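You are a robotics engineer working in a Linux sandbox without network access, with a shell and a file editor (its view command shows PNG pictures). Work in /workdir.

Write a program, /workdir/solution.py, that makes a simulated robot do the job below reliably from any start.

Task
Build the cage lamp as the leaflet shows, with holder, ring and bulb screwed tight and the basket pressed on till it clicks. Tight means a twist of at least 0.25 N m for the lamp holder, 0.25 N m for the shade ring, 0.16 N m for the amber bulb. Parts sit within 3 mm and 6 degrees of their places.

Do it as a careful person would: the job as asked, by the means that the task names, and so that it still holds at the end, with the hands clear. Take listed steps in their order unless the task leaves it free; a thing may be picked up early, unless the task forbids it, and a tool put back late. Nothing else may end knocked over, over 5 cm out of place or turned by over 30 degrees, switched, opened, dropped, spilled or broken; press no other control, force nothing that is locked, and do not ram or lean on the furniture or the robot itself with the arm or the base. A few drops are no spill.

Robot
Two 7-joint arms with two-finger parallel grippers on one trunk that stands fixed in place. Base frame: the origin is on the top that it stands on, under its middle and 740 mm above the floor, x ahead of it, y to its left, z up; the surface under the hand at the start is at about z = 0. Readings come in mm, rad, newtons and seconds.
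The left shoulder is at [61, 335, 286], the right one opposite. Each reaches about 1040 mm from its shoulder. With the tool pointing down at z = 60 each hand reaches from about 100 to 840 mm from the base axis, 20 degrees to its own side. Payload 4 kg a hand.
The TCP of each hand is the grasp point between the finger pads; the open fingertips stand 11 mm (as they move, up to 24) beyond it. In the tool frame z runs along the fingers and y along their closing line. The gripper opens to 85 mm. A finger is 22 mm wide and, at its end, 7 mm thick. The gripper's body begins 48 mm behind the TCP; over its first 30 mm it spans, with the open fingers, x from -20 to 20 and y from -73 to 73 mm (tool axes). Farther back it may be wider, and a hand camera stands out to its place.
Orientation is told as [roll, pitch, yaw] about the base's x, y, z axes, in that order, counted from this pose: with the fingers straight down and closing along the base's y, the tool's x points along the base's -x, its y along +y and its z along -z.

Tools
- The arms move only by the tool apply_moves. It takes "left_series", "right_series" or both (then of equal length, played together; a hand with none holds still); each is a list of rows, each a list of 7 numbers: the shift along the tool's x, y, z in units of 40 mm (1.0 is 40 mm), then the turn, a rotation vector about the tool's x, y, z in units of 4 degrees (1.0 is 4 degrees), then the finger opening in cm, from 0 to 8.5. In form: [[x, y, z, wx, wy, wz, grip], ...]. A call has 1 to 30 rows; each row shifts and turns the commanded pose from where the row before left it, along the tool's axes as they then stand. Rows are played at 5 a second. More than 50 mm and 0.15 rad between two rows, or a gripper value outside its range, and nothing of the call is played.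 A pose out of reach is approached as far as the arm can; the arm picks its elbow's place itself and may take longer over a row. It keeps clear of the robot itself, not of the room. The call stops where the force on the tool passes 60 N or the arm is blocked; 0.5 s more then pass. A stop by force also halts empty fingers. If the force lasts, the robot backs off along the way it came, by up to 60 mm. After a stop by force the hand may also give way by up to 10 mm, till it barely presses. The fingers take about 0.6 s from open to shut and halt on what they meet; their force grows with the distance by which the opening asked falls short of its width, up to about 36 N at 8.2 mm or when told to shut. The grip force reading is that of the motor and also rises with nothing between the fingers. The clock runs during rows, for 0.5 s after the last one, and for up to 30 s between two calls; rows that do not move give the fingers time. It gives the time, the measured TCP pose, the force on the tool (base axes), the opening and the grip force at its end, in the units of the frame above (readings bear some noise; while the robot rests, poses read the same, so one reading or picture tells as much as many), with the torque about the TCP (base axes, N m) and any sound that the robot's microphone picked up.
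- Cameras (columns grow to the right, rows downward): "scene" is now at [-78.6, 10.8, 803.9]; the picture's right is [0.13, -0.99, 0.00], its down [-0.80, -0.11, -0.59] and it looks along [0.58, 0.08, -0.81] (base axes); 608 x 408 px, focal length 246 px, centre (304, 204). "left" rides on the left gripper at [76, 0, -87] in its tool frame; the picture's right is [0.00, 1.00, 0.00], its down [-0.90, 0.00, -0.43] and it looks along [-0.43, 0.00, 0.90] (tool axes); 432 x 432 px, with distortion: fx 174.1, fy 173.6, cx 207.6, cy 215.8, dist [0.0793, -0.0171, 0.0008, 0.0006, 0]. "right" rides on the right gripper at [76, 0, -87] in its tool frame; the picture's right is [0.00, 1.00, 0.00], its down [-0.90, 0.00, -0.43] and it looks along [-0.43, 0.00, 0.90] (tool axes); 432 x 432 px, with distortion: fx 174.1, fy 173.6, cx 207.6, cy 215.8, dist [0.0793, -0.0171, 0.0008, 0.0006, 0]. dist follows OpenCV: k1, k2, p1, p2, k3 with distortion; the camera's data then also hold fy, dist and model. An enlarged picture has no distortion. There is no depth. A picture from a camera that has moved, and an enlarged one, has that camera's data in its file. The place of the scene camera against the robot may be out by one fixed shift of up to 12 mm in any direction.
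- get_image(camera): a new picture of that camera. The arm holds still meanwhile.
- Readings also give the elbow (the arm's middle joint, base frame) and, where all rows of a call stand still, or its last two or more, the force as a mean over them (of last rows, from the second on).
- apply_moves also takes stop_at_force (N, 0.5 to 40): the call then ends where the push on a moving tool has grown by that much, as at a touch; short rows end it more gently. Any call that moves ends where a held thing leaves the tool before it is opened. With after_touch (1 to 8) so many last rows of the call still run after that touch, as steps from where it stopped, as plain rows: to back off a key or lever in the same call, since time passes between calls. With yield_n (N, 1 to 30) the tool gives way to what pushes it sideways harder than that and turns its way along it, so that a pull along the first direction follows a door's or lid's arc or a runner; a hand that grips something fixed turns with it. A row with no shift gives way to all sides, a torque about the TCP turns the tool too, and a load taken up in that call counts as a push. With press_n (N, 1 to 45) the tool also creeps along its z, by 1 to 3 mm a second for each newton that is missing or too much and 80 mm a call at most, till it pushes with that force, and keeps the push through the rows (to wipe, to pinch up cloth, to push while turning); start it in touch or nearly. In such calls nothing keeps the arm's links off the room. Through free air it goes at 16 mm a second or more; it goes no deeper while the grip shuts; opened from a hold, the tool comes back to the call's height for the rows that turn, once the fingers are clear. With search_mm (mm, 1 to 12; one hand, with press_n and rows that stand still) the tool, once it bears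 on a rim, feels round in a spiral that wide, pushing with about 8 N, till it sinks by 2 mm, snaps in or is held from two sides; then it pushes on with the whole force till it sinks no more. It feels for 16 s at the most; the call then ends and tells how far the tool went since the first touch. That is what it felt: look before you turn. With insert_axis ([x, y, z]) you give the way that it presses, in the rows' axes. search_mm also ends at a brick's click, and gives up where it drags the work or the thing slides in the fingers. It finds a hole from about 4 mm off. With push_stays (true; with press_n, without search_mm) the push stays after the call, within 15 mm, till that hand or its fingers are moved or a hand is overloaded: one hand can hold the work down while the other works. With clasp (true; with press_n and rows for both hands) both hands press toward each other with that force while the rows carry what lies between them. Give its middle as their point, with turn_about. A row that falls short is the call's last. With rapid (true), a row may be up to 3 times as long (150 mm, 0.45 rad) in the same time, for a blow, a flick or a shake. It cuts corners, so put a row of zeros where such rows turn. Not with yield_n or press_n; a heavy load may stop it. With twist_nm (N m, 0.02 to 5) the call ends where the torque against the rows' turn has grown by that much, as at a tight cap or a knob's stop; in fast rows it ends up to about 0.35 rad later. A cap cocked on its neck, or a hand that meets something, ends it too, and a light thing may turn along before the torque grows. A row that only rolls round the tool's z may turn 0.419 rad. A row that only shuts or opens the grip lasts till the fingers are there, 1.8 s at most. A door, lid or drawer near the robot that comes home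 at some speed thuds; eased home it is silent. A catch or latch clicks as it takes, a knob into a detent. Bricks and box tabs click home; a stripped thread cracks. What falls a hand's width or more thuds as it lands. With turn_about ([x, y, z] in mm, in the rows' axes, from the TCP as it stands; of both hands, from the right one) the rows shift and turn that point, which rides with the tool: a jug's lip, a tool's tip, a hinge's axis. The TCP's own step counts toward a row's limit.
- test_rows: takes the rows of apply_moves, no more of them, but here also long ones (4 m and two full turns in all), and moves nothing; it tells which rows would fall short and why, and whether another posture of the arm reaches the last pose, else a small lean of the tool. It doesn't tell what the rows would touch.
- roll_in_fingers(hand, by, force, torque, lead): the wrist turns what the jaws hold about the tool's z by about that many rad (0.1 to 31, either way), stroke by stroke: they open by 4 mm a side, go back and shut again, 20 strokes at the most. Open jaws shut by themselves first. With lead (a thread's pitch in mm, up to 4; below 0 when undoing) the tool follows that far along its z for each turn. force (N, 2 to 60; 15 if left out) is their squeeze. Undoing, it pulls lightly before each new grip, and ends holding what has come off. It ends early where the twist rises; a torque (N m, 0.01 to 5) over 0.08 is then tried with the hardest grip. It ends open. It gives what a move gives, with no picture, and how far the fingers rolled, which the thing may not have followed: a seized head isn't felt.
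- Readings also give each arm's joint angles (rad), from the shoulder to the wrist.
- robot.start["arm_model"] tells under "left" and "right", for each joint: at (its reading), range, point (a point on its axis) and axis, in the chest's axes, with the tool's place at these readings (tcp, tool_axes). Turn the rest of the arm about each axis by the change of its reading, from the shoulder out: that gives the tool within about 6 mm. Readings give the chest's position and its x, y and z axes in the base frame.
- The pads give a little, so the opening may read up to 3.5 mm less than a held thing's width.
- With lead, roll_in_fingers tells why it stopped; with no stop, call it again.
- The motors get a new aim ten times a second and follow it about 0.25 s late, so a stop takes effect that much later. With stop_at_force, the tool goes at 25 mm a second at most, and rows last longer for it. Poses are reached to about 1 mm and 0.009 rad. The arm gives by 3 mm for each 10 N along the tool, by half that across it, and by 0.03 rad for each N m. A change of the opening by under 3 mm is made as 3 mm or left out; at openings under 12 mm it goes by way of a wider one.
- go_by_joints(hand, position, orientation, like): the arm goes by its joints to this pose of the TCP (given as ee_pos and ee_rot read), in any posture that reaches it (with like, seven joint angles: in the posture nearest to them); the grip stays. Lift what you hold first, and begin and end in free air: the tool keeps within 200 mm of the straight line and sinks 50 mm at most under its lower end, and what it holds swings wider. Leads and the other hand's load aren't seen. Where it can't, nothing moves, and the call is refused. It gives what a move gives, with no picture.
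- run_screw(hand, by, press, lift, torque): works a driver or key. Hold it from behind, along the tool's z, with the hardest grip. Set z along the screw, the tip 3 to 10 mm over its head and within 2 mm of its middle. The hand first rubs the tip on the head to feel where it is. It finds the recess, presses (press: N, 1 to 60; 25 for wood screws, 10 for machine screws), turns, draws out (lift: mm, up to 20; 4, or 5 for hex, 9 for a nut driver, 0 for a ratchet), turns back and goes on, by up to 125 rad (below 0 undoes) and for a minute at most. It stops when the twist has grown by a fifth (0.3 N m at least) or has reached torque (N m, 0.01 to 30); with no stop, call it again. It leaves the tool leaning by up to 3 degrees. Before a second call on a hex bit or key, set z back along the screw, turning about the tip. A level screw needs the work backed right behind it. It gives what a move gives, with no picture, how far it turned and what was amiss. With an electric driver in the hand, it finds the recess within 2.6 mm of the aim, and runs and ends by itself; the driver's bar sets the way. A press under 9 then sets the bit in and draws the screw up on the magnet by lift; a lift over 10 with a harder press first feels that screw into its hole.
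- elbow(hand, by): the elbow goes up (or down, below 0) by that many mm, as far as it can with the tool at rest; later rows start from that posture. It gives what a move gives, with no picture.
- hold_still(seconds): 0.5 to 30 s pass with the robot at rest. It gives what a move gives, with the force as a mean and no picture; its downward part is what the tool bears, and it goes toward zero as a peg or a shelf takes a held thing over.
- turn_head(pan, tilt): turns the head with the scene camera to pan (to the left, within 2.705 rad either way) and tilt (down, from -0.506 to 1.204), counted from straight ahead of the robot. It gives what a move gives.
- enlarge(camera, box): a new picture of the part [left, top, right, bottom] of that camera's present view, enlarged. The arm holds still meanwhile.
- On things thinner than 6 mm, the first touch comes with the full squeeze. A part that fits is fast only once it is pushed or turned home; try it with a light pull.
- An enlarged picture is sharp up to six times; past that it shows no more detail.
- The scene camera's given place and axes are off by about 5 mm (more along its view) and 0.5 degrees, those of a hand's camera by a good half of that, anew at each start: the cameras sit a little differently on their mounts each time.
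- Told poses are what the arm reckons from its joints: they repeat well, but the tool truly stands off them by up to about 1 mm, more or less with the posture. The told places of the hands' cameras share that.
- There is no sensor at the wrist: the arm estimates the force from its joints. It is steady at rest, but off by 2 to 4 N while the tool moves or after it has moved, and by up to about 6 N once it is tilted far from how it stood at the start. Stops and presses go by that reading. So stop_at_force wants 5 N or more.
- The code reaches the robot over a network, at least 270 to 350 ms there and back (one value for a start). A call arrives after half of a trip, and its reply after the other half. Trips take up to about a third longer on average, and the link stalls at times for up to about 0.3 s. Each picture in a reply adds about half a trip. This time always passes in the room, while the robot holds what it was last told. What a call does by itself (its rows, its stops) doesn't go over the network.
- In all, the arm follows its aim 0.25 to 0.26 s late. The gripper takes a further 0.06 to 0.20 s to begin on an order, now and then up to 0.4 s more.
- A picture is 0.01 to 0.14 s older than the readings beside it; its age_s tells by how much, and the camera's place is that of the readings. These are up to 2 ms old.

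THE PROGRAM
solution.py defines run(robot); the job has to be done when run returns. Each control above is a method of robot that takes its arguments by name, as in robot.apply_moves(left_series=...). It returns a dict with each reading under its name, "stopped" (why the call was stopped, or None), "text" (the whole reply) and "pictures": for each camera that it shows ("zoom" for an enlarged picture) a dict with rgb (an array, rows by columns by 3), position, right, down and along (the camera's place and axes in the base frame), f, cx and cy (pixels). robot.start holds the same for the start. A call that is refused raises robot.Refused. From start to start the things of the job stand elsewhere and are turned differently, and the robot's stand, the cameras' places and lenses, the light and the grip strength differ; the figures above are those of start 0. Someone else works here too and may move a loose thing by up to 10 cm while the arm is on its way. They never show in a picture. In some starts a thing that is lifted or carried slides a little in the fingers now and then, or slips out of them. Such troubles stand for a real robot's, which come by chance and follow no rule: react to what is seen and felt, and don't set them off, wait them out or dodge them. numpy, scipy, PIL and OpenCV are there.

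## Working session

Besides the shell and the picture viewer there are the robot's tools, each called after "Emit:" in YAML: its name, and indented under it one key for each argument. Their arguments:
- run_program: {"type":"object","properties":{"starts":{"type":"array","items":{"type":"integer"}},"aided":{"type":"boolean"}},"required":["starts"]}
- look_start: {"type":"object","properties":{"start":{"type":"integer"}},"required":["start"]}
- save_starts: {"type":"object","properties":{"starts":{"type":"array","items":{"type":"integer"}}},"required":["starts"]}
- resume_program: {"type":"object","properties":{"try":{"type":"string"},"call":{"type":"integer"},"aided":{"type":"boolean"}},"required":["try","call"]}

Start 0 reads:
t: 0.0
left_ee_pos: [442.8, 123.2, 274.1]
left_ee_rot: [0.0, 0.0, -0.002]
left_wrist_force: [0.0, 0.0, 0.0]
left_moment: [0.0, 0.0, 0.0]
left_gripper_width: 85.1
left_gripper_force: 0.1
left_joint angles: [0.138, 0.379, -0.508, 1.548, 0.19, 1.264, 2.47]
left_elbow: [212.0, 315.0, 678.1]
right_ee_pos: [428.9, -165.0, 333.0]
right_ee_rot: [0.0, 0.0, 0.0]
right_wrist_force: [0.0, 0.0, 0.0]
right_moment: [0.0, 0.0, 0.0]
right_gripper_width: 85.1
right_gripper_force: 0.1
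right_joint angles: [-0.148, 0.312, -0.777, 1.496, 0.22, 1.422, 2.505]
right_elbow: [182.9, -356.0, 687.8]
chest position: [-0.1, 0.1, 285.7]
chest axes: [[1.0, 0.0, 0.0], [0.0, 1.0, 0.0], [0.0, 0.0, 1.0]]
head pan, tilt: [0.133, 0.946]
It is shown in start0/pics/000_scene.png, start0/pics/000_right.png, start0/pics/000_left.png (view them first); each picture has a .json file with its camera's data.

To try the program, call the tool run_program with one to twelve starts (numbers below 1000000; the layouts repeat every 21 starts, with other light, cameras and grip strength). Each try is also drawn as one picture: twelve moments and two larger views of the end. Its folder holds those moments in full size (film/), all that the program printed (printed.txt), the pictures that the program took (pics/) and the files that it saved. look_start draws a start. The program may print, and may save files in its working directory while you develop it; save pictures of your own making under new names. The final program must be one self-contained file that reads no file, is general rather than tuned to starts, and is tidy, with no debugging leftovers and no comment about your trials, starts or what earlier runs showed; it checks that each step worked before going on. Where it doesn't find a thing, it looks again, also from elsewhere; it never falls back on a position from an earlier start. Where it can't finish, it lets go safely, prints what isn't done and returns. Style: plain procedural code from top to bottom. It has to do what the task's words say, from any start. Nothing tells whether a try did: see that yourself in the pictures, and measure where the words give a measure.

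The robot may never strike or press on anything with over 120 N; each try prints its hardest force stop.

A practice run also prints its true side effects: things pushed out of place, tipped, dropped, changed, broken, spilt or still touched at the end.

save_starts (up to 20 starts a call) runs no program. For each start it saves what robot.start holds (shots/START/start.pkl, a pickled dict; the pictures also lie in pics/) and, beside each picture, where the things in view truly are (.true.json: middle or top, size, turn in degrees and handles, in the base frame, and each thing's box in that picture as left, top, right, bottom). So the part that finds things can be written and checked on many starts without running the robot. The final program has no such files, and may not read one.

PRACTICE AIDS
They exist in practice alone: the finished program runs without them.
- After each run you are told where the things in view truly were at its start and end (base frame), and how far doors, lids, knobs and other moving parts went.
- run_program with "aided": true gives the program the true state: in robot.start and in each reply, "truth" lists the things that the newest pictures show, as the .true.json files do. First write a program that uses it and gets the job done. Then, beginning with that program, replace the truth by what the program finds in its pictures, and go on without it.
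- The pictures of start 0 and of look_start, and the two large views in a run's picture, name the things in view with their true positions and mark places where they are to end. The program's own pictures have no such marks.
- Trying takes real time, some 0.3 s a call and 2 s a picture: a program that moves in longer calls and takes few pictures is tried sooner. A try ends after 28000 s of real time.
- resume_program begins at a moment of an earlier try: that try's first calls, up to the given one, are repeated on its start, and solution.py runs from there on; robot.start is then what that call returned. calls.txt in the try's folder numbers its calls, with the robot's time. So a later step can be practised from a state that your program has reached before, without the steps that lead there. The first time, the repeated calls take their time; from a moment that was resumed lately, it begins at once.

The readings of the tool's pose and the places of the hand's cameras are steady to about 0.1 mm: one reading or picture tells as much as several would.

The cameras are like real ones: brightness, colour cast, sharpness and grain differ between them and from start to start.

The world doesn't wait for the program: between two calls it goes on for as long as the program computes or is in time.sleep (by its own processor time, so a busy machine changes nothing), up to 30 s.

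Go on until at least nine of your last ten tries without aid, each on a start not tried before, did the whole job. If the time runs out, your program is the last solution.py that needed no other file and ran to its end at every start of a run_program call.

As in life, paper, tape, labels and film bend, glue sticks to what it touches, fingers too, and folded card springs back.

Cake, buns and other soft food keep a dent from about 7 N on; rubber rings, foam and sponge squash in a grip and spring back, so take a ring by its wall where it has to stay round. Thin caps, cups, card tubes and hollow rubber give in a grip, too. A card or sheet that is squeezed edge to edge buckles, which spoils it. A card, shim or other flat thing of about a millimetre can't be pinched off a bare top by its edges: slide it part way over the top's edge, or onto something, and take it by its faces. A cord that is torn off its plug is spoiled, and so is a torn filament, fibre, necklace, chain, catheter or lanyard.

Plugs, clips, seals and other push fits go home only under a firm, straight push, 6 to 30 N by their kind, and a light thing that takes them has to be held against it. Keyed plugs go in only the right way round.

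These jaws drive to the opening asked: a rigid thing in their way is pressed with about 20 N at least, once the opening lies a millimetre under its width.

```bash
cd /workdir; ls -laR . | head -50; cat start0/pics/*.json; nproc; free -g; python3 -c "import cv2, scipy, numpy; print(cv2.__version__, scipy.__version__, numpy.__version__)"
```

```text
.:
total 16
drwxr-xr-x  4 agent agent 4096 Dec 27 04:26 .
drwxr-xr-x 22 root  root  4096 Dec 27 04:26 ..
drwxr-xr-x  2 agent agent 4096 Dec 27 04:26 pics
drwxr-xr-x  3 agent agent 4096 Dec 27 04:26 start0

./pics:
total 8
drwxr-xr-x 2 agent agent 4096 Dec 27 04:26 .
drwxr-xr-x 4 agent agent 4096 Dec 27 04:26 ..

./start0:
total 12
drwxr-xr-x 3 agent agent 4096 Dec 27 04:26 .
drwxr-xr-x 4 agent agent 4096 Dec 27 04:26 ..
drwxr-xr-x 2 agent agent 4096 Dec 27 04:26 pics

./start0/pics:
total 904
drwxr-xr-x 2 agent agent   4096 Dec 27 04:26 .
drwxr-xr-x 3 agent agent   4096 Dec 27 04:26 ..
-rw-r--r-- 1 agent agent    270 Jan  1  1970 000_left.json
-rw-r--r-- 1 agent agent 252997 Jan  1  1970 000_left.png
-rw-r--r-- 1 agent agent    269 Jan  1  1970 000_right.json
-rw-r--r-- 1 agent agent 270660 Jan  1  1970 000_right.png
-rw-r--r-- 1 agent agent    194 Jan  1  1970 000_scene.json
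-rw-r--r-- 1 agent agent 374593 Jan  1  1970 000_scene.png
{"position": [366.3, 123.2, 361.4], "right": [0.0001, 1.0, 0.0008], "down": [0.9025, -0.0003, 0.4308], "along": [0.4308, 0.0007, -0.9025], "f": 174.1, "cx": 207.6, "cy": 215.8, "fy": 173.6, "dist": [0.0793, -0.0171, 0.0008, 0.0006, 0], "model": "radial", "age_s": 0.019}{"position": [353.0, -165.7, 419.6], "right": [-0.001, 1.0, 0.001], "down": [0.9024, 0.0005, 0.4309], "along": [0.4309, 0.0013, -0.9024], "f": 174.1, "cx": 207.6, "cy": 215.8, "fy": 173.6, "dist": [0.0793, -0.0171, 0.0008, 0.0006, 0], "model": "radial", "age_s": 0.024}{"position": [-78.6, 10.8, 803.9], "right": [0.1321, -0.9912, 0.0], "down": [-0.8038, -0.1071, -0.5852], "along": [0.5801, 0.0773, -0.8109], "f": 246.4, "cx": 304.0, "cy": 204.0, "age_s": 0.047}2
               total        used        free      shared  buff/cache   available
Mem:               3           0           3           0           0           3
Swap:              0           0           0
4.12.0 1.16.1 2.3.5
```

View /workdir/start0/pics/000_scene.png

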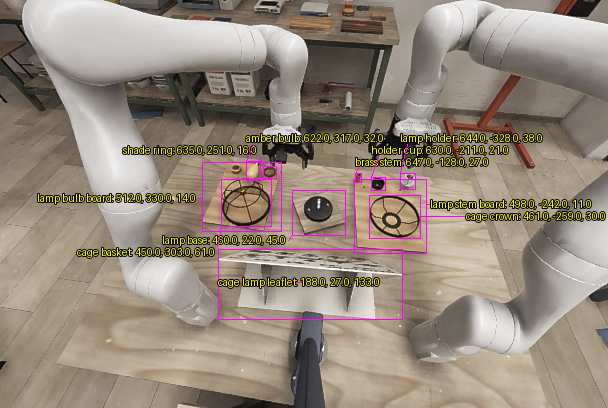

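View /workdir/start0/pics/000_right.png

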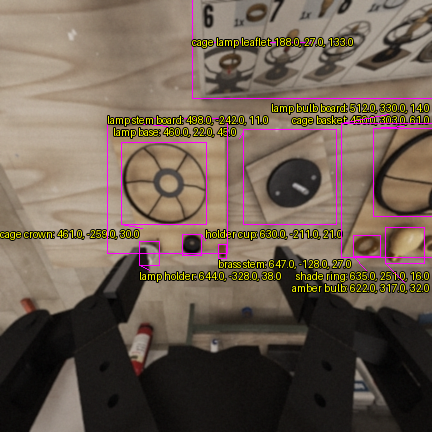

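View /workdir/start0/pics/000_left.png

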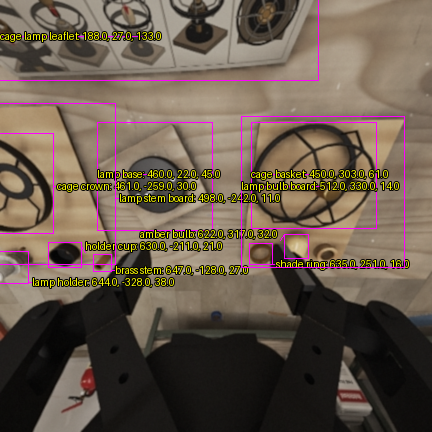

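Emit:
save_starts:
  starts: [0,1,2,3,4,5,6,7,8,9,10,11,12,13,14,15,16,17,18,19]

```text
shots/0: start.pkl, pics/000_scene.true.json, pics/000_right.true.json, pics/000_left.true.json
shots/1: start.pkl, pics/000_scene.true.json, pics/000_right.true.json, pics/000_left.true.json
shots/2: start.pkl, pics/000_scene.true.json, pics/000_right.true.json, pics/000_left.true.json
shots/3: start.pkl, pics/000_scene.true.json, pics/000_right.true.json, pics/000_left.true.json
shots/4: start.pkl, pics/000_scene.true.json, pics/000_right.true.json, pics/000_left.true.json
shots/5: start.pkl, pics/000_scene.true.json, pics/000_right.true.json, pics/000_left.true.json
shots/6: start.pkl, pics/000_scene.true.json, pics/000_right.true.json, pics/000_left.true.json
shots/7: start.pkl, pics/000_scene.true.json, pics/000_right.true.json, pics/000_left.true.json
shots/8: start.pkl, pics/000_scene.true.json, pics/000_right.true.json, pics/000_left.true.json
shots/9: start.pkl, pics/000_scene.true.json, pics/000_right.true.json, pics/000_left.true.json
shots/10: start.pkl, pics/000_scene.true.json, pics/000_right.true.json, pics/000_left.true.json
shots/11: start.pkl, pics/000_scene.true.json, pics/000_right.true.json, pics/000_left.true.json
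shots/12: start.pkl, pics/000_scene.true.json, pics/000_right.true.json, pics/000_left.true.json
shots/13: start.pkl, pics/000_scene.true.json, pics/000_right.true.json, pics/000_left.true.json
shots/14: start.pkl, pics/000_scene.true.json, pics/000_right.true.json, pics/000_left.true.json
shots/15: start.pkl, pics/000_scene.true.json, pics/000_right.true.json, pics/000_left.true.json
shots/16: start.pkl, pics/000_scene.true.json, pics/000_right.true.json, pics/000_left.true.json
shots/17: start.pkl, pics/000_scene.true.json, pics/000_right.true.json, pics/000_left.true.json
shots/18: start.pkl, pics/000_scene.true.json, pics/000_right.true.json, pics/000_left.true.json
shots/19: start.pkl, pics/000_scene.true.json, pics/000_right.true.json, pics/000_left.true.json
```

Emit:
look_start:
  start: 1

```text
t: 0.0
left_ee_pos: [441.8, 126.2, 322.9]
left_ee_rot: [0.0, 0.0, 0.0]
left_wrist_force: [0.0, 0.0, 0.0]
left_moment: [0.0, 0.0, 0.0]
left_gripper_width: 85.2
left_gripper_force: 0.0
left_joint angles: [0.024, 0.374, -0.681, 1.433, 0.234, 1.417, 2.435]
left_elbow: [210.0, 333.0, 678.8]
right_ee_pos: [485.6, -245.4, 272.3]
right_ee_rot: [0.002, -0.003, -0.003]
right_wrist_force: [0.0, 0.0, 0.0]
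right_moment: [0.0, 0.0, 0.0]
right_gripper_width: 85.2
right_gripper_force: 0.1
right_joint angles: [-0.52, 0.59, -1.182, 1.548, 0.553, 1.374, 2.428]
right_elbow: [253.9, -451.9, 638.9]
chest position: [0.2, 0.1, 285.6]
chest axes: [[1.0, 0.0, 0.0], [0.0, 1.0, 0.0], [0.0, 0.0, 1.0]]
head pan, tilt: [0.021, 0.949]
pictures: runs/002_start1/pics/000_scene.png, runs/002_start1/pics/000_right.png, runs/002_start1/pics/000_left.png
```

```bash
cd /workdir; cat shots/0/pics/000_scene.true.json; echo; python3 -c "
import pickle
s=pickle.load(open('shots/0/start.pkl','rb'))
for k,v in s.items():
    if k=='pictures':
        for c,p in v.items(): print(c,{kk:(vv if kk!='rgb' else vv.shape) for kk,vv in p.items()})
    else: print(k,':',v)
"
```

```text
{"time_s": 0.0, "things": [{"name": "lamp base", "centre": [460.0, 22.0, 45.0], "size": [160.0, 160.0, 90.0], "yaw": -64.0, "tilt": 0, "foot_top_z": [0.0, 90.0], "box": [292, 190, 345, 235]}, {"name": "brass stem", "centre": [647.0, -128.0, 27.0], "size": [20.0, 20.0, 36.0], "yaw": 69.0, "tilt": 0, "foot_top_z": [9.0, 45.0], "box": [355, 173, 361, 182]}, {"name": "holder cup", "centre": [630.0, -211.0, 21.0], "size": [52.0, 52.0, 23.0], "yaw": 99.0, "tilt": 0, "foot_top_z": [9.0, 32.0], "box": [371, 177, 385, 190]}, {"name": "cage crown", "centre": [461.0, -259.0, 30.0], "size": [179.0, 178.0, 45.0], "yaw": 84.0, "tilt": 0, "foot_top_z": [8.0, 53.0], "box": [369, 195, 420, 238]}, {"name": "lamp holder", "centre": [644.0, -328.0, 38.0], "size": [55.0, 55.0, 58.0], "yaw": 93.0, "tilt": 0, "foot_top_z": [9.0, 67.0], "box": [400, 173, 415, 189]}, {"name": "shade ring", "centre": [635.0, 251.0, 16.0], "size": [54.0, 54.0, 13.0], "yaw": 116.0, "tilt": 0, "foot_top_z": [9.0, 22.0], "box": [263, 166, 276, 178]}, {"name": "amber bulb",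 "centre": [622.0, 317.0, 32.0], "size": [45.0, 45.0, 99.0], "yaw": -95.0, "tilt": 90, "foot_top_z": [5.0, 58.0], "box": [246, 161, 260, 180]}, {"name": "cage basket", "centre": [450.0, 303.0, 61.0], "size": [194.0, 187.0, 104.0], "yaw": -32.0, "tilt": 0, "foot_top_z": [9.0, 113.0], "box": [221, 179, 271, 226]}, {"name": "cage lamp leaflet", "centre": [188.0, 27.0, 133.0], "size": [420.0, 193.0, 265.0], "yaw": 93.0, "tilt": 0, "foot_top_z": [0.0, 265.0], "box": [218, 249, 402, 319]}, {"name": "lamp stem board", "centre": [498.0, -242.0, 11.0], "size": [240.0, 320.0, 21.0], "yaw": 93.0, "tilt": 0, "foot_top_z": [0.0, 21.0], "box": [354, 179, 426, 253]}, {"name": "lamp bulb board", "centre": [512.0, 330.0, 14.0], "size": [240.0, 320.0, 27.0], "yaw": 89.0, "tilt": 0, "foot_top_z": [0.0, 27.0], "box": [202, 162, 281, 231]}]}
stopped : None
text : t: 0.0
left_ee_pos: [442.8, 123.2, 274.1]
left_ee_rot: [0.0, 0.0, -0.002]
left_wrist_force: [0.0, 0.0, 0.0]
left_moment: [0.0, 0.0, 0.0]
left_gripper_width: 85.1
left_gripper_force: 0.1
left_joint angles: [0.138, 0.379, -0.508, 1.548, 0.19, 1.264, 2.47]
left_elbow: [212.0, 315.0, 678.1]
right_ee_pos: [428.9, -165.0, 333.0]
right_ee_rot: [0.0, 0.0, 0.0]
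right_wrist_force: [0.0, 0.0, 0.0]
right_moment: [0.0, 0.0, 0.0]
right_gripper_width: 85.1
right_gripper_force: 0.1
right_joint angles: [-0.148, 0.312, -0.777, 1.496, 0.22, 1.422, 2.505]
right_elbow: [182.9, -356.0, 687.8]
chest position: [-0.1, 0.1, 285.7]
chest axes: [[1.0, 0.0, 0.0], [0.0, 1.0, 0.0], [0.0, 0.0, 1.0]]
head pan, tilt: [0.133, 0.946]
t : 0.0
left_ee_pos : [442.8, 123.2, 274.1]
left_ee_rot : [0.0, 0.0, -0.002]
left_wrist_force : [0.0, 0.0, 0.0]
left_moment : [0.0, 0.0, 0.0]
left_gripper_width : 85.1
left_gripper_force : 0.1
left_joint angles : [0.138, 0.379, -0.508, 1.548, 0.19, 1.264, 2.47]
left_elbow : [212.0, 315.0, 678.1]
right_ee_pos : [428.9, -165.0, 333.0]
right_ee_rot : [0.0, 0.0, 0.0]
right_wrist_force : [0.0, 0.0, 0.0]
right_moment : [0.0, 0.0, 0.0]
right_gripper_width : 85.1
right_gripper_force : 0.1
right_joint angles : [-0.148, 0.312, -0.777, 1.496, 0.22, 1.422, 2.505]
right_elbow : [182.9, -356.0, 687.8]
chest position : [-0.1, 0.1, 285.7]
chest axes : [[1.0, 0.0, 0.0], [0.0, 1.0, 0.0], [0.0, 0.0, 1.0]]
head pan, tilt : [0.133, 0.946]
scene {'position': array([-78.6,  10.8, 803.9]), 'right': array([ 0.1321, -0.9912,  0.    ]), 'down': array([-0.8038, -0.1071, -0.5852]), 'along': array([ 0.5801,  0.0773, -0.8109]), 'f': 246.4, 'cx': 304.0, 'cy': 204.0, 'age_s': 0.047, 'rgb': (408, 608, 3)}
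right {'position': array([ 353. , -165.7,  419.6]), 'right': array([-0.001,  1.   ,  0.001]), 'down': array([9.024e-01, 5.000e-04, 4.309e-01]), 'along': array([ 0.4309,  0.0013, -0.9024]), 'f': 174.1, 'cx': 207.6, 'cy': 215.8, 'fy': 173.6, 'dist': array([ 0.0793, -0.0171,  0.0008,  0.0006,  0.    ]), 'model': 'radial', 'age_s': 0.024, 'rgb': (432, 432, 3)}
left {'position': array([366.3, 123.2, 361.4]), 'right': array([1.e-04, 1.e+00, 8.e-04]), 'down': array([ 9.025e-01, -3.000e-04,  4.308e-01]), 'along': array([ 4.308e-01,  7.000e-04, -9.025e-01]), 'f': 174.1, 'cx': 207.6, 'cy': 215.8, 'fy': 173.6, 'dist': array([ 0.0793, -0.0171,  0.0008,  0.0006,  0.    ]), 'model': 'radial', 'age_s': 0.019, 'rgb': (432, 432, 3)}
arm_model : {'left': {'at': [0.13788, 0.37909, -0.50719, 1.54881, 0.18989, 1.26309, 2.47016], 'range': [[-3.05433, 3.05433], [-2.19911, 2.19911], [-3.05433, 3.05433], [0.03491, 2.53073], [-3.05433, 3.05433], [-2.04204, 2.04204], [-3.05433, 3.05433]], 'point': [[60.0, 330.0, -128.3], [60.7, 335.3, 0.0], [138.7, 330.9, 195.5], [212.3, 315.1, 392.1], [364.0, 186.3, 330.0], [442.9, 123.2, 297.9], [442.8, 123.1, 130.5]], 'axis': [[0.0, 0.0, -1.0], [0.1375, 0.9905, 0.0], [0.3666, -0.0509, 0.929], [0.567, 0.8038, -0.1797], [0.7455, -0.5936, -0.303], [0.623, 0.7822, 0.0001], [0.0, 0.0002, -1.0]], 'slides': [False, False, False, False, False, False, False], 'tcp': [442.8, 123.2, -11.6], 'tool_axes': [[-1.0, 0.0011, 0.0], [0.0011, 1.0, 0.0002], [0.0, 0.0002, -1.0]]}, 'right': {'at': [-0.1487, 0.31276, -0.77737, 1.49575, 0.21956, 1.42244, 2.50472], 'range': [[-3.05433, 3.05433], [-2.19911, 2.19911], [-3.05433, 3.05433], [0.03491, 2.53073], [-3.05433, 3.05433], [-2.04204, 2.04204], [-3.05433, 3.05433]], 'point': [[60.0, -330.0, -128.3], [59.2, -335.3, 0.0], [122.3, -351.2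, 200.2], [182.8, -355.7, 401.8], [345.0, -228.0, 372.4], [429.1, -165.5, 356.8], [429.0, -165.3, 189.3]], 'axis': [[0.0, 0.0, 1.0], [0.1482, 0.989, 0.0], [-0.3044, 0.0456, -0.9515], [-0.5544, 0.8037, 0.2159], [-0.7952, -0.5881, 0.1474], [-0.5946, 0.804, 0.0005], [0.0, -0.0006, 1.0]], 'slides': [False, False, False, False, False, False, False], 'tcp': [429.0, -165.2, 47.3], 'tool_axes': [[-1.0, 0.0001, 0.0], [0.0001, 1.0, 0.0006], [0.0, 0.0006, -1.0]]}}
```

View /workdir/runs/002_start1/pics/000_scene.png

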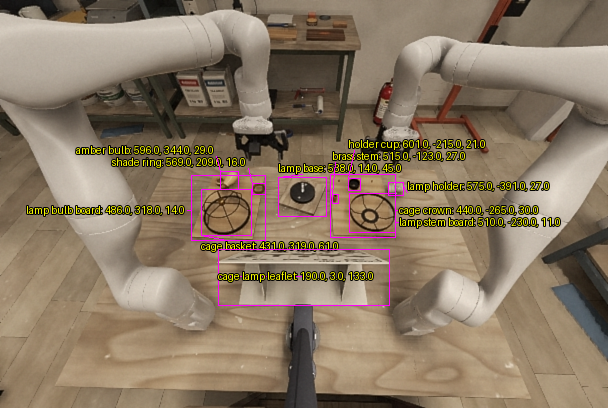

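Emit:
save_starts:
  starts: [20,21,22,42]

```text
shots/20: start.pkl, pics/000_scene.true.json, pics/000_right.true.json, pics/000_left.true.json
shots/21: start.pkl, pics/000_scene.true.json, pics/000_right.true.json, pics/000_left.true.json
shots/22: start.pkl, pics/000_scene.true.json, pics/000_right.true.json, pics/000_left.true.json
shots/42: start.pkl, pics/000_scene.true.json, pics/000_right.true.json, pics/000_left.true.json
```

```bash
cd /workdir; cat > tab.py <<'E'
import json,glob
names=None
D={}
for s in list(range(23))+[42]:
    d={}
    for c in ['scene','left','right']:
        for t in json.load(open(f'shots/{s}/pics/000_{c}.true.json'))['things']:
            d[t['name']]=t
    D[s]=d
alln=sorted({n for d in D.values() for n in d})
for n in alln:
    print(n)
    for s,d in D.items():
        if n in d:
            t=d[n]; print('  ',s,t['centre'],t['size'],t['yaw'],t['tilt'],t['foot_top_z'],{k:v for k,v in t.items() if k not in('name','centre','size','yaw','tilt','foot_top_z','box')})
E
python3 tab.py
```

```text
amber bulb
   0 [622.0, 317.0, 32.0] [45.0, 45.0, 99.0] -95.0 90 [5.0, 58.0] {}
   1 [596.0, 344.0, 29.0] [45.0, 45.0, 99.0] -165.0 79 [-6.0, 65.0] {}
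   2 [608.0, 289.0, 32.0] [45.0, 45.0, 99.0] -6.0 90 [9.0, 54.0] {}
   3 [516.0, 207.0, 32.0] [45.0, 45.0, 99.0] 138.0 90 [9.0, 54.0] {}
   4 [644.0, 397.0, 32.0] [45.0, 45.0, 99.0] 32.0 92 [4.0, 60.0] {}
   5 [785.0, 170.0, 32.0] [45.0, 45.0, 99.0] -159.0 90 [2.0, 61.0] {}
   6 [654.0, 271.0, 32.0] [45.0, 45.0, 99.0] 160.0 90 [9.0, 54.0] {}
   7 [850.0, 212.0, 32.0] [45.0, 45.0, 99.0] 155.0 90 [9.0, 54.0] {}
   8 [623.0, 326.0, 32.0] [45.0, 45.0, 99.0] 145.0 90 [9.0, 54.0] {}
   9 [456.0, 174.0, 22.0] [45.0, 45.0, 99.0] -47.0 90 [-4.0, 49.0] {}
   10 [896.0, 197.0, 32.0] [45.0, 45.0, 99.0] 94.0 90 [9.0, 54.0] {}
   11 [598.0, 331.0, 32.0] [45.0, 45.0, 99.0] 127.0 90 [9.0, 54.0] {}
   12 [918.0, 147.0, 22.0] [45.0, 45.0, 99.0] -144.0 90 [-4.0, 49.0] {}
   13 [648.0, 337.0, 32.0] [45.0, 45.0, 99.0] -172.0 90 [9.0, 54.0] {}
   14 [673.0, 278.0, 32.0] [45.0, 45.0, 99.0] 58.0 90 [9.0, 54.0] {}
   15 [678.0, 212.0, 32.0] [45.0, 45.0, 99.0] -19.0 90 [9.0, 54.0] {}
   16 [435.0, 267.0, 32.0] [45.0, 45.0, 99.0] -71.0 90 [9.0, 54.0] {}
   17 [559.0, 135.0, 23.0] [45.0, 45.0, 99.0] 123.0 90 [-9.0, 54.0] {}
   18 [528.0, 143.0, 32.0] [45.0, 45.0, 99.0] 88.0 90 [9.0, 54.0] {}
   19 [614.0, 300.0, 32.0] [45.0, 45.0, 99.0] -133.0 90 [9.0, 54.0] {}
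   20 [619.0, 2.0, 23.0] [45.0, 45.0, 99.0] -35.0 91 [-3.0, 48.0] {}
   21 [622.0, 317.0, 32.0] [45.0, 45.0, 99.0] -95.0 90 [5.0, 58.0] {}
   22 [596.0, 344.0, 29.0] [45.0, 45.0, 99.0] -165.0 79 [-6.0, 65.0] {}
   42 [622.0, 317.0, 32.0] [45.0, 45.0, 99.0] -95.0 90 [5.0, 58.0] {}
brass stem
   0 [647.0, -128.0, 27.0] [20.0, 20.0, 36.0] 69.0 0 [9.0, 45.0] {}
   1 [515.0, -123.0, 27.0] [20.0, 20.0, 36.0] -49.0 0 [9.0, 45.0] {}
   2 [597.0, -123.0, 27.0] [20.0, 20.0, 36.0] 58.0 0 [9.0, 45.0] {}
   3 [608.0, -155.0, 27.0] [20.0, 20.0, 36.0] -150.0 0 [9.0, 45.0] {}
   4 [557.0, -93.0, 10.0] [20.0, 20.0, 36.0] -2.0 90 [-4.0, 24.0] {}
   5 [370.0, -116.0, 27.0] [20.0, 20.0, 36.0] -124.0 0 [9.0, 45.0] {}
   6 [576.0, -82.0, 10.0] [20.0, 20.0, 36.0] -1.0 90 [-4.0, 24.0] {}
   7 [507.0, -262.0, 10.0] [20.0, 20.0, 36.0] 44.0 90 [-3.0, 23.0] {}
   8 [674.0, -185.0, 27.0] [20.0, 20.0, 36.0] -41.0 0 [9.0, 45.0] {}
   9 [568.0, -167.0, 27.0] [20.0, 20.0, 36.0] -139.0 0 [9.0, 45.0] {}
   10 [475.0, -223.0, 27.0] [20.0, 20.0, 36.0] -48.0 0 [9.0, 45.0] {}
   11 [639.0, -120.0, 27.0] [20.0, 20.0, 36.0] 34.0 0 [9.0, 45.0] {}
   12 [489.0, -152.0, 27.0] [20.0, 20.0, 36.0] -85.0 0 [9.0, 45.0] {}
   13 [429.0, -80.0, 10.0] [20.0, 20.0, 36.0] 177.0 90 [-2.0, 22.0] {}
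   14 [633.0, -201.0, 27.0] [20.0, 20.0, 36.0] -154.0 0 [9.0, 45.0] {}
   15 [629.0, -276.0, 27.0] [20.0, 20.0, 36.0] -96.0 0 [9.0, 45.0] {}
   16 [701.0, -27.0, 27.0] [20.0, 20.0, 36.0] 31.0 0 [9.0, 45.0] {}
   17 [708.0, 20.0, 10.0] [20.0, 20.0, 36.0] 151.0 90 [-3.0, 22.0] {}
   18 [653.0, -261.0, 27.0] [20.0, 20.0, 36.0] -62.0 0 [9.0, 45.0] {}
   19 [654.0, -269.0, 27.0] [20.0, 20.0, 36.0] 141.0 0 [9.0, 45.0] {}
   20 [378.0, -87.0, 19.0] [20.0, 20.0, 36.0] 145.0 51 [-2.0, 40.0] {}
   21 [647.0, -128.0, 27.0] [20.0, 20.0, 36.0] 69.0 0 [9.0, 45.0] {}
   22 [515.0, -123.0, 27.0] [20.0, 20.0, 36.0] -49.0 0 [9.0, 45.0] {}
   42 [647.0, -128.0, 27.0] [20.0, 20.0, 36.0] 69.0 0 [9.0, 45.0] {}
cage basket
   0 [450.0, 303.0, 61.0] [194.0, 187.0, 104.0] -32.0 0 [9.0, 113.0] {}
   1 [431.0, 319.0, 61.0] [194.0, 187.0, 104.0] 89.0 0 [9.0, 113.0] {}
   2 [423.0, 381.0, 60.0] [194.0, 187.0, 104.0] 167.0 5 [-3.0, 124.0] {}
   3 [449.0, 375.0, 61.0] [194.0, 187.0, 104.0] 69.0 0 [9.0, 113.0] {}
   4 [437.0, 370.0, 61.0] [194.0, 187.0, 104.0] -20.0 0 [9.0, 113.0] {}
   5 [666.0, 250.0, 61.0] [194.0, 187.0, 104.0] 135.0 0 [9.0, 113.0] {}
   6 [459.0, 349.0, 61.0] [194.0, 187.0, 104.0] -31.0 0 [9.0, 113.0] {}
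   7 [665.0, 202.0, 61.0] [194.0, 187.0, 104.0] 127.0 0 [9.0, 113.0] {}
   8 [446.0, 258.0, 61.0] [194.0, 187.0, 104.0] 85.0 0 [9.0, 113.0] {}
   9 [450.0, 378.0, 61.0] [194.0, 187.0, 104.0] 95.0 0 [9.0, 113.0] {}
   10 [669.0, 244.0, 61.0] [194.0, 187.0, 104.0] 50.0 0 [9.0, 113.0] {}
   11 [449.0, 291.0, 61.0] [194.0, 187.0, 104.0] 93.0 0 [9.0, 113.0] {}
   12 [734.0, 312.0, 61.0] [194.0, 187.0, 104.0] 171.0 0 [9.0, 113.0] {}
   13 [457.0, 244.0, 61.0] [194.0, 187.0, 104.0] 91.0 0 [9.0, 113.0] {}
   14 [491.0, 380.0, 61.0] [194.0, 187.0, 104.0] -167.0 0 [9.0, 113.0] {}
   15 [490.0, 314.0, 61.0] [194.0, 187.0, 104.0] 1.0 0 [9.0, 113.0] {}
   16 [239.0, 263.0, 61.0] [194.0, 187.0, 104.0] -37.0 0 [9.0, 113.0] {}
   17 [245.0, 164.0, 61.0] [194.0, 187.0, 104.0] 138.0 0 [9.0, 113.0] {}
   18 [460.0, 279.0, 61.0] [194.0, 187.0, 104.0] -178.0 0 [9.0, 113.0] {}
   19 [437.0, 293.0, 61.0] [194.0, 187.0, 104.0] -1.0 5 [-3.0, 124.0] {}
   20 [658.0, 293.0, 61.0] [194.0, 187.0, 104.0] 58.0 0 [9.0, 113.0] {}
   21 [450.0, 303.0, 61.0] [194.0, 187.0, 104.0] -32.0 0 [9.0, 113.0] {}
   22 [431.0, 319.0, 61.0] [194.0, 187.0, 104.0] 89.0 0 [9.0, 113.0] {}
   42 [450.0, 303.0, 61.0] [194.0, 187.0, 104.0] -32.0 0 [9.0, 113.0] {}
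cage crown
   0 [461.0, -259.0, 30.0] [179.0, 178.0, 45.0] 84.0 0 [8.0, 53.0] {}
   1 [440.0, -265.0, 30.0] [179.0, 178.0, 45.0] -163.0 0 [8.0, 53.0] {}
   2 [461.0, -329.0, 30.0] [179.0, 178.0, 45.0] -1.0 0 [8.0, 53.0] {}
   3 [443.0, -263.0, 30.0] [179.0, 178.0, 45.0] 94.0 0 [8.0, 53.0] {}
   4 [462.0, -274.0, 30.0] [179.0, 178.0, 45.0] 71.0 0 [8.0, 53.0] {}
   5 [242.0, -194.0, 30.0] [179.0, 178.0, 45.0] -69.0 0 [8.0, 53.0] {}
   6 [473.0, -297.0, 30.0] [179.0, 178.0, 45.0] 95.0 0 [8.0, 53.0] {}
   7 [320.0, -127.0, 30.0] [179.0, 178.0, 45.0] 36.0 0 [8.0, 53.0] {}
   8 [467.0, -284.0, 30.0] [179.0, 178.0, 45.0] -8.0 0 [8.0, 53.0] {}
   9 [445.0, -320.0, 30.0] [179.0, 178.0, 45.0] -158.0 0 [8.0, 53.0] {}
   10 [273.0, -139.0, 30.0] [179.0, 178.0, 45.0] 46.0 0 [8.0, 53.0] {}
   11 [442.0, -277.0, 30.0] [179.0, 178.0, 45.0] -95.0 0 [8.0, 53.0] {}
   12 [301.0, -131.0, 30.0] [179.0, 178.0, 45.0] 45.0 0 [8.0, 53.0] {}
   13 [447.0, -225.0, 30.0] [179.0, 178.0, 45.0] 85.0 0 [8.0, 53.0] {}
   14 [473.0, -310.0, 30.0] [179.0, 178.0, 45.0] -34.0 0 [8.0, 53.0] {}
   15 [441.0, -407.0, 30.0] [179.0, 178.0, 45.0] -156.0 0 [8.0, 53.0] {}
   16 [651.0, -237.0, 30.0] [179.0, 178.0, 45.0] 141.0 0 [8.0, 53.0] {}
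   17 [663.0, -234.0, 30.0] [179.0, 178.0, 45.0] 150.0 0 [8.0, 53.0] {}
   18 [473.0, -415.0, 30.0] [179.0, 178.0, 45.0] 84.0 0 [8.0, 53.0] {}
   19 [453.0, -455.0, 30.0] [179.0, 178.0, 45.0] -171.0 0 [8.0, 53.0] {}
   20 [188.0, -158.0, 30.0] [179.0, 178.0, 45.0] -133.0 0 [8.0, 53.0] {}
   21 [461.0, -259.0, 30.0] [179.0, 178.0, 45.0] 84.0 0 [8.0, 53.0] {}
   22 [440.0, -265.0, 30.0] [179.0, 178.0, 45.0] -163.0 0 [8.0, 53.0] {}
   42 [461.0, -259.0, 30.0] [179.0, 178.0, 45.0] 84.0 0 [8.0, 53.0] {}
cage lamp leaflet
   0 [188.0, 27.0, 133.0] [420.0, 193.0, 265.0] 93.0 0 [0.0, 265.0] {}
   1 [190.0, 3.0, 133.0] [420.0, 193.0, 265.0] 91.0 0 [0.0, 265.0] {}
   2 [197.0, 16.0, 133.0] [420.0, 193.0, 265.0] 88.0 0 [0.0, 265.0] {}
   3 [191.0, 0.0, 133.0] [420.0, 193.0, 265.0] 94.0 0 [0.0, 265.0] {}
   4 [194.0, 36.0, 133.0] [420.0, 193.0, 265.0] 90.0 0 [0.0, 265.0] {}
   5 [288.0, 233.0, 133.0] [420.0, 193.0, 265.0] 51.0 0 [0.0, 265.0] {}
   6 [197.0, -47.0, 133.0] [420.0, 193.0, 265.0] 93.0 0 [0.0, 265.0] {}
   7 [280.0, 208.0, 133.0] [420.0, 193.0, 265.0] 45.0 0 [0.0, 265.0] {}
   8 [190.0, -9.0, 133.0] [420.0, 193.0, 265.0] 88.0 0 [0.0, 265.0] {}
   9 [203.0, -4.0, 133.0] [420.0, 193.0, 265.0] 90.0 0 [0.0, 265.0] {}
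   10 [295.0, 234.0, 133.0] [420.0, 193.0, 265.0] 49.0 0 [0.0, 265.0] {}
   11 [186.0, -42.0, 133.0] [420.0, 193.0, 265.0] 92.0 0 [0.0, 265.0] {}
   12 [259.0, 204.0, 133.0] [420.0, 193.0, 265.0] 52.0 0 [0.0, 265.0] {}
   13 [203.0, 31.0, 133.0] [420.0, 193.0, 265.0] 91.0 0 [0.0, 265.0] {}
   14 [200.0, 59.0, 133.0] [420.0, 193.0, 265.0] 93.0 0 [0.0, 265.0] {}
   15 [188.0, -21.0, 133.0] [420.0, 193.0, 265.0] 88.0 0 [0.0, 265.0] {}
   16 [279.0, -225.0, 133.0] [420.0, 193.0, 265.0] 129.0 0 [0.0, 265.0] {}
   17 [282.0, -210.0, 133.0] [420.0, 193.0, 265.0] 133.0 0 [0.0, 265.0] {}
   18 [201.0, 38.0, 133.0] [420.0, 193.0, 265.0] 84.0 0 [0.0, 265.0] {}
   19 [189.0, 1.0, 133.0] [420.0, 193.0, 265.0] 89.0 0 [0.0, 265.0] {}
   20 [292.0, 283.0, 133.0] [420.0, 193.0, 265.0] 50.0 0 [0.0, 265.0] {}
   21 [188.0, 27.0, 133.0] [420.0, 193.0, 265.0] 93.0 0 [0.0, 265.0] {}
   22 [190.0, 3.0, 133.0] [420.0, 193.0, 265.0] 91.0 0 [0.0, 265.0] {}
   42 [188.0, 27.0, 133.0] [420.0, 193.0, 265.0] 93.0 0 [0.0, 265.0] {}
holder cup
   0 [630.0, -211.0, 21.0] [52.0, 52.0, 23.0] 99.0 0 [9.0, 32.0] {}
   1 [601.0, -215.0, 21.0] [52.0, 52.0, 23.0] 105.0 0 [9.0, 32.0] {}
   2 [625.0, -220.0, 21.0] [52.0, 52.0, 23.0] 90.0 0 [9.0, 32.0] {}
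   3 [602.0, -242.0, 21.0] [52.0, 52.0, 23.0] 45.0 0 [9.0, 32.0] {}
   4 [627.0, -216.0, 21.0] [52.0, 52.0, 23.0] 166.0 0 [9.0, 32.0] {}
   5 [465.0, -153.0, 21.0] [52.0, 52.0, 23.0] 116.0 0 [9.0, 32.0] {}
   6 [660.0, -257.0, 21.0] [52.0, 52.0, 23.0] 30.0 0 [9.0, 32.0] {}
   7 [405.0, -259.0, 21.0] [52.0, 52.0, 23.0] 42.0 0 [9.0, 32.0] {}
   8 [630.0, -252.0, 21.0] [52.0, 52.0, 23.0] -78.0 0 [9.0, 32.0] {}
   9 [637.0, -126.0, 19.0] [52.0, 52.0, 23.0] -106.0 18 [-3.0, 41.0] {}
   10 [425.0, -185.0, 21.0] [52.0, 52.0, 23.0] 101.0 0 [9.0, 32.0] {}
   11 [664.0, -212.0, 18.0] [52.0, 52.0, 23.0] -50.0 15 [-3.0, 38.0] {}
   12 [428.0, -244.0, 21.0] [52.0, 52.0, 23.0] 45.0 0 [9.0, 32.0] {}
   13 [670.0, -131.0, 21.0] [52.0, 52.0, 23.0] -8.0 0 [9.0, 32.0] {}
   14 [413.0, -128.0, 18.0] [52.0, 52.0, 23.0] -125.0 17 [-3.0, 40.0] {}
   15 [426.0, -203.0, 19.0] [52.0, 52.0, 23.0] -125.0 19 [-3.0, 42.0] {}
   16 [731.0, -122.0, 21.0] [52.0, 52.0, 23.0] -150.0 0 [9.0, 32.0] {}
   17 [640.0, -66.0, 21.0] [52.0, 52.0, 23.0] -117.0 0 [9.0, 32.0] {}
   18 [614.0, -365.0, 21.0] [52.0, 52.0, 23.0] 91.0 0 [9.0, 32.0] {}
   19 [649.0, -334.0, 21.0] [52.0, 52.0, 23.0] 86.0 0 [9.0, 32.0] {}
   20 [357.0, -244.0, 21.0] [52.0, 52.0, 23.0] 45.0 0 [9.0, 32.0] {}
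   21 [630.0, -211.0, 21.0] [52.0, 52.0, 23.0] 99.0 0 [9.0, 32.0] {}
   22 [601.0, -215.0, 21.0] [52.0, 52.0, 23.0] 105.0 0 [9.0, 32.0] {}
   42 [630.0, -211.0, 21.0] [52.0, 52.0, 23.0] 99.0 0 [9.0, 32.0] {}
lamp base
   0 [460.0, 22.0, 45.0] [160.0, 160.0, 90.0] -64.0 0 [0.0, 90.0] {}
   1 [538.0, 14.0, 45.0] [160.0, 160.0, 90.0] -20.0 0 [0.0, 90.0] {}
   2 [473.0, 7.0, 45.0] [160.0, 160.0, 90.0] 76.0 0 [0.0, 90.0] {}
   3 [537.0, 13.0, 45.0] [160.0, 160.0, 90.0] -152.0 0 [0.0, 90.0] {}
   4 [512.0, 31.0, 45.0] [160.0, 160.0, 90.0] -50.0 0 [0.0, 90.0] {}
   5 [491.0, 42.0, 45.0] [160.0, 160.0, 90.0] -38.0 0 [0.0, 90.0] {}
   6 [492.0, 22.0, 45.0] [160.0, 160.0, 90.0] 93.0 0 [0.0, 90.0] {}
   7 [472.0, 48.0, 45.0] [160.0, 160.0, 90.0] -57.0 0 [0.0, 90.0] {}
   8 [473.0, 24.0, 45.0] [160.0, 160.0, 90.0] 90.0 0 [0.0, 90.0] {}
   9 [490.0, -7.0, 45.0] [160.0, 160.0, 90.0] 84.0 0 [0.0, 90.0] {}
   10 [439.0, 36.0, 45.0] [160.0, 160.0, 90.0] -120.0 0 [0.0, 90.0] {}
   11 [474.0, 24.0, 45.0] [160.0, 160.0, 90.0] -106.0 0 [0.0, 90.0] {}
   12 [538.0, 1.0, 45.0] [160.0, 160.0, 90.0] 43.0 0 [0.0, 90.0] {}
   13 [506.0, 15.0, 45.0] [160.0, 160.0, 90.0] 84.0 0 [0.0, 90.0] {}
   14 [529.0, 29.0, 45.0] [160.0, 160.0, 90.0] 85.0 0 [0.0, 90.0] {}
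   15 [506.0, -57.0, 45.0] [160.0, 160.0, 90.0] -10.0 0 [0.0, 90.0] {}
   16 [491.0, -9.0, 45.0] [160.0, 160.0, 90.0] 34.0 0 [0.0, 90.0] {}
   17 [441.0, -34.0, 45.0] [160.0, 160.0, 90.0] 147.0 0 [0.0, 90.0] {}
   18 [508.0, -11.0, 45.0] [160.0, 160.0, 90.0] 0.0 0 [0.0, 90.0] {}
   19 [529.0, -73.0, 45.0] [160.0, 160.0, 90.0] 69.0 0 [0.0, 90.0] {}
   20 [398.0, 32.0, 45.0] [160.0, 160.0, 90.0] 135.0 0 [0.0, 90.0] {}
   21 [460.0, 22.0, 45.0] [160.0, 160.0, 90.0] -64.0 0 [0.0, 90.0] {}
   22 [538.0, 14.0, 45.0] [160.0, 160.0, 90.0] -20.0 0 [0.0, 90.0] {}
   42 [460.0, 22.0, 45.0] [160.0, 160.0, 90.0] -64.0 0 [0.0, 90.0] {}
lamp bulb board
   0 [512.0, 330.0, 14.0] [240.0, 320.0, 27.0] 89.0 0 [0.0, 27.0] {}
   1 [486.0, 318.0, 14.0] [240.0, 320.0, 27.0] 89.0 0 [0.0, 27.0] {}
   2 [491.0, 281.0, 14.0] [240.0, 320.0, 27.0] 82.0 0 [0.0, 27.0] {}
   3 [517.0, 292.0, 14.0] [240.0, 320.0, 27.0] 95.0 0 [0.0, 27.0] {}
   4 [492.0, 304.0, 14.0] [240.0, 320.0, 27.0] 87.0 0 [0.0, 27.0] {}
   5 [714.0, 191.0, 14.0] [240.0, 320.0, 27.0] 56.0 0 [0.0, 27.0] {}
   6 [515.0, 282.0, 14.0] [240.0, 320.0, 27.0] 78.0 0 [0.0, 27.0] {}
   7 [718.0, 214.0, 14.0] [240.0, 320.0, 27.0] 37.0 0 [0.0, 27.0] {}
   8 [500.0, 303.0, 14.0] [240.0, 320.0, 27.0] 95.0 0 [0.0, 27.0] {}
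   9 [532.0, 337.0, 14.0] [240.0, 320.0, 27.0] 96.0 0 [0.0, 27.0] {}
   10 [711.0, 209.0, 14.0] [240.0, 320.0, 27.0] 50.0 0 [0.0, 27.0] {}
   11 [504.0, 293.0, 14.0] [240.0, 320.0, 27.0] 93.0 0 [0.0, 27.0] {}
   12 [715.0, 211.0, 14.0] [240.0, 320.0, 27.0] 40.0 0 [0.0, 27.0] {}
   13 [508.0, 285.0, 14.0] [240.0, 320.0, 27.0] 97.0 0 [0.0, 27.0] {}
   14 [527.0, 308.0, 14.0] [240.0, 320.0, 27.0] 85.0 0 [0.0, 27.0] {}
   15 [520.0, 202.0, 14.0] [240.0, 320.0, 27.0] 88.0 0 [0.0, 27.0] {}
   16 [325.0, 185.0, 14.0] [240.0, 320.0, 27.0] 131.0 0 [0.0, 27.0] {}
   17 [286.0, 234.0, 14.0] [240.0, 320.0, 27.0] 130.0 0 [0.0, 27.0] {}
   18 [523.0, 227.0, 14.0] [240.0, 320.0, 27.0] 92.0 0 [0.0, 27.0] {}
   19 [511.0, 202.0, 14.0] [240.0, 320.0, 27.0] 85.0 0 [0.0, 27.0] {}
   20 [634.0, 189.0, 14.0] [240.0, 320.0, 27.0] 43.0 0 [0.0, 27.0] {}
   21 [512.0, 330.0, 14.0] [240.0, 320.0, 27.0] 89.0 0 [0.0, 27.0] {}
   22 [486.0, 318.0, 14.0] [240.0, 320.0, 27.0] 89.0 0 [0.0, 27.0] {}
   42 [512.0, 330.0, 14.0] [240.0, 320.0, 27.0] 89.0 0 [0.0, 27.0] {}
lamp holder
   0 [644.0, -328.0, 38.0] [55.0, 55.0, 58.0] 93.0 0 [9.0, 67.0] {}
   1 [575.0, -391.0, 27.0] [55.0, 55.0, 58.0] 159.0 71 [-19.0, 73.0] {}
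   2 [652.0, -411.0, 27.0] [55.0, 55.0, 58.0] 158.0 107 [-19.0, 72.0] {}
   3 [617.0, -321.0, 38.0] [55.0, 55.0, 58.0] 94.0 0 [9.0, 67.0] {}
   4 [652.0, -342.0, 38.0] [55.0, 55.0, 58.0] 127.0 0 [9.0, 67.0] {}
   5 [455.0, -270.0, 38.0] [55.0, 55.0, 58.0] -70.0 0 [9.0, 67.0] {}
   6 [617.0, -342.0, 38.0] [55.0, 55.0, 58.0] -11.0 0 [9.0, 67.0] {}
   7 [356.0, -335.0, 38.0] [55.0, 55.0, 58.0] 155.0 0 [9.0, 67.0] {}
   8 [644.0, -332.0, 38.0] [55.0, 55.0, 58.0] -95.0 0 [9.0, 67.0] {}
   9 [635.0, -357.0, 38.0] [55.0, 55.0, 58.0] -167.0 0 [9.0, 67.0] {}
   10 [342.0, -343.0, 38.0] [55.0, 55.0, 58.0] -168.0 0 [9.0, 67.0] {}
   11 [625.0, -325.0, 38.0] [55.0, 55.0, 58.0] 119.0 0 [9.0, 67.0] {}
   12 [352.0, -281.0, 38.0] [55.0, 55.0, 58.0] -59.0 0 [9.0, 67.0] {}
   13 [638.0, -317.0, 38.0] [55.0, 55.0, 58.0] -177.0 0 [9.0, 67.0] {}
   14 [667.0, -296.0, 38.0] [55.0, 55.0, 58.0] -65.0 0 [9.0, 67.0] {}
   15 [612.0, -445.0, 38.0] [55.0, 55.0, 58.0] -23.0 0 [9.0, 67.0] {}
   16 [921.0, -156.0, 27.0] [55.0, 55.0, 58.0] 58.0 71 [-8.0, 62.0] {}
   17 [862.0, -190.0, 29.0] [55.0, 55.0, 58.0] 5.0 0 [0.0, 58.0] {}
   18 [640.0, -460.0, 38.0] [55.0, 55.0, 58.0] 140.0 0 [9.0, 67.0] {}
   19 [639.0, -198.0, 27.0] [55.0, 55.0, 58.0] 140.0 107 [-17.0, 71.0] {}
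   20 [212.0, -380.0, 26.0] [55.0, 55.0, 58.0] -43.0 108 [-19.0, 72.0] {}
   21 [644.0, -328.0, 38.0] [55.0, 55.0, 58.0] 93.0 0 [9.0, 67.0] {}
   22 [575.0, -391.0, 27.0] [55.0, 55.0, 58.0] 159.0 71 [-19.0, 73.0] {}
   42 [644.0, -328.0, 38.0] [55.0, 55.0, 58.0] 93.0 0 [9.0, 67.0] {}
lamp stem board
   0 [498.0, -242.0, 11.0] [240.0, 320.0, 21.0] 93.0 0 [0.0, 21.0] {}
   1 [510.0, -230.0, 11.0] [240.0, 320.0, 21.0] 90.0 0 [0.0, 21.0] {}
   2 [510.0, -230.0, 11.0] [240.0, 320.0, 21.0] 90.0 0 [0.0, 21.0] {}
   3 [497.0, -259.0, 11.0] [240.0, 320.0, 21.0] 94.0 0 [0.0, 21.0] {}
   4 [505.0, -241.0, 11.0] [240.0, 320.0, 21.0] 87.0 0 [0.0, 21.0] {}
   5 [351.0, -171.0, 11.0] [240.0, 320.0, 21.0] 39.0 0 [0.0, 21.0] {}
   6 [511.0, -228.0, 11.0] [240.0, 320.0, 21.0] 90.0 0 [0.0, 21.0] {}
   7 [320.0, -181.0, 11.0] [240.0, 320.0, 21.0] 42.0 0 [0.0, 21.0] {}
   8 [506.0, -273.0, 11.0] [240.0, 320.0, 21.0] 81.0 0 [0.0, 21.0] {}
   9 [509.0, -275.0, 11.0] [240.0, 320.0, 21.0] 100.0 0 [0.0, 21.0] {}
   10 [313.0, -177.0, 11.0] [240.0, 320.0, 21.0] 46.0 0 [0.0, 21.0] {}
   11 [496.0, -245.0, 11.0] [240.0, 320.0, 21.0] 98.0 0 [0.0, 21.0] {}
   12 [339.0, -170.0, 11.0] [240.0, 320.0, 21.0] 45.0 0 [0.0, 21.0] {}
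   13 [502.0, -230.0, 11.0] [240.0, 320.0, 21.0] 85.0 0 [0.0, 21.0] {}
   14 [516.0, -245.0, 11.0] [240.0, 320.0, 21.0] 97.0 0 [0.0, 21.0] {}
   15 [510.0, -328.0, 11.0] [240.0, 320.0, 21.0] 90.0 0 [0.0, 21.0] {}
   16 [686.0, -194.0, 11.0] [240.0, 320.0, 21.0] 141.0 0 [0.0, 21.0] {}
   17 [690.0, -186.0, 11.0] [240.0, 320.0, 21.0] 150.0 0 [0.0, 21.0] {}
   18 [500.0, -378.0, 11.0] [240.0, 320.0, 21.0] 91.0 0 [0.0, 21.0] {}
   19 [498.0, -357.0, 11.0] [240.0, 320.0, 21.0] 88.0 0 [0.0, 21.0] {}
   20 [269.0, -170.0, 11.0] [240.0, 320.0, 21.0] 45.0 0 [0.0, 21.0] {}
   21 [498.0, -242.0, 11.0] [240.0, 320.0, 21.0] 93.0 0 [0.0, 21.0] {}
   22 [510.0, -230.0, 11.0] [240.0, 320.0, 21.0] 90.0 0 [0.0, 21.0] {}
   42 [498.0, -242.0, 11.0] [240.0, 320.0, 21.0] 93.0 0 [0.0, 21.0] {}
shade ring
   0 [635.0, 251.0, 16.0] [54.0, 54.0, 13.0] 116.0 0 [9.0, 22.0] {}
   1 [569.0, 209.0, 16.0] [54.0, 54.0, 13.0] -103.0 0 [9.0, 22.0] {}
   2 [664.0, 376.0, 12.0] [54.0, 54.0, 13.0] 171.0 13 [-3.0, 27.0] {}
   3 [640.0, 277.0, 16.0] [54.0, 54.0, 13.0] 5.0 0 [9.0, 22.0] {}
   4 [638.0, 242.0, 16.0] [54.0, 54.0, 13.0] -82.0 0 [9.0, 22.0] {}
   5 [727.0, 28.0, 14.0] [54.0, 54.0, 13.0] -113.0 16 [-1.0, 29.0] {}
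   6 [680.0, 164.0, 11.0] [54.0, 54.0, 13.0] -41.0 10 [-2.0, 24.0] {}
   7 [709.0, 26.0, 13.0] [54.0, 54.0, 13.0] -76.0 15 [-3.0, 30.0] {}
   8 [659.0, 230.0, 16.0] [54.0, 54.0, 13.0] 46.0 0 [9.0, 22.0] {}
   9 [646.0, 263.0, 16.0] [54.0, 54.0, 13.0] -27.0 0 [9.0, 22.0] {}
   10 [707.0, 63.0, 16.0] [54.0, 54.0, 13.0] -99.0 0 [9.0, 22.0] {}
   11 [586.0, 234.0, 16.0] [54.0, 54.0, 13.0] 95.0 0 [9.0, 22.0] {}
   12 [730.0, 34.0, 16.0] [54.0, 54.0, 13.0] 35.0 0 [9.0, 22.0] {}
   13 [654.0, 197.0, 16.0] [54.0, 54.0, 13.0] -75.0 0 [9.0, 22.0] {}
   14 [619.0, 186.0, 16.0] [54.0, 54.0, 13.0] 156.0 0 [9.0, 22.0] {}
   15 [490.0, 135.0, 16.0] [54.0, 54.0, 13.0] 73.0 0 [9.0, 22.0] {}
   16 [466.0, 186.0, 16.0] [54.0, 54.0, 13.0] 130.0 0 [9.0, 22.0] {}
   17 [373.0, 293.0, 16.0] [54.0, 54.0, 13.0] 49.0 0 [9.0, 22.0] {}
   18 [612.0, 124.0, 16.0] [54.0, 54.0, 13.0] -140.0 0 [9.0, 22.0] {}
   19 [677.0, 140.0, 13.0] [54.0, 54.0, 13.0] -111.0 15 [-2.0, 28.0] {}
   20 [503.0, 167.0, 16.0] [54.0, 54.0, 13.0] -71.0 0 [9.0, 22.0] {}
   21 [635.0, 251.0, 16.0] [54.0, 54.0, 13.0] 116.0 0 [9.0, 22.0] {}
   22 [569.0, 209.0, 16.0] [54.0, 54.0, 13.0] -103.0 0 [9.0, 22.0] {}
   42 [635.0, 251.0, 16.0] [54.0, 54.0, 13.0] 116.0 0 [9.0, 22.0] {}
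```

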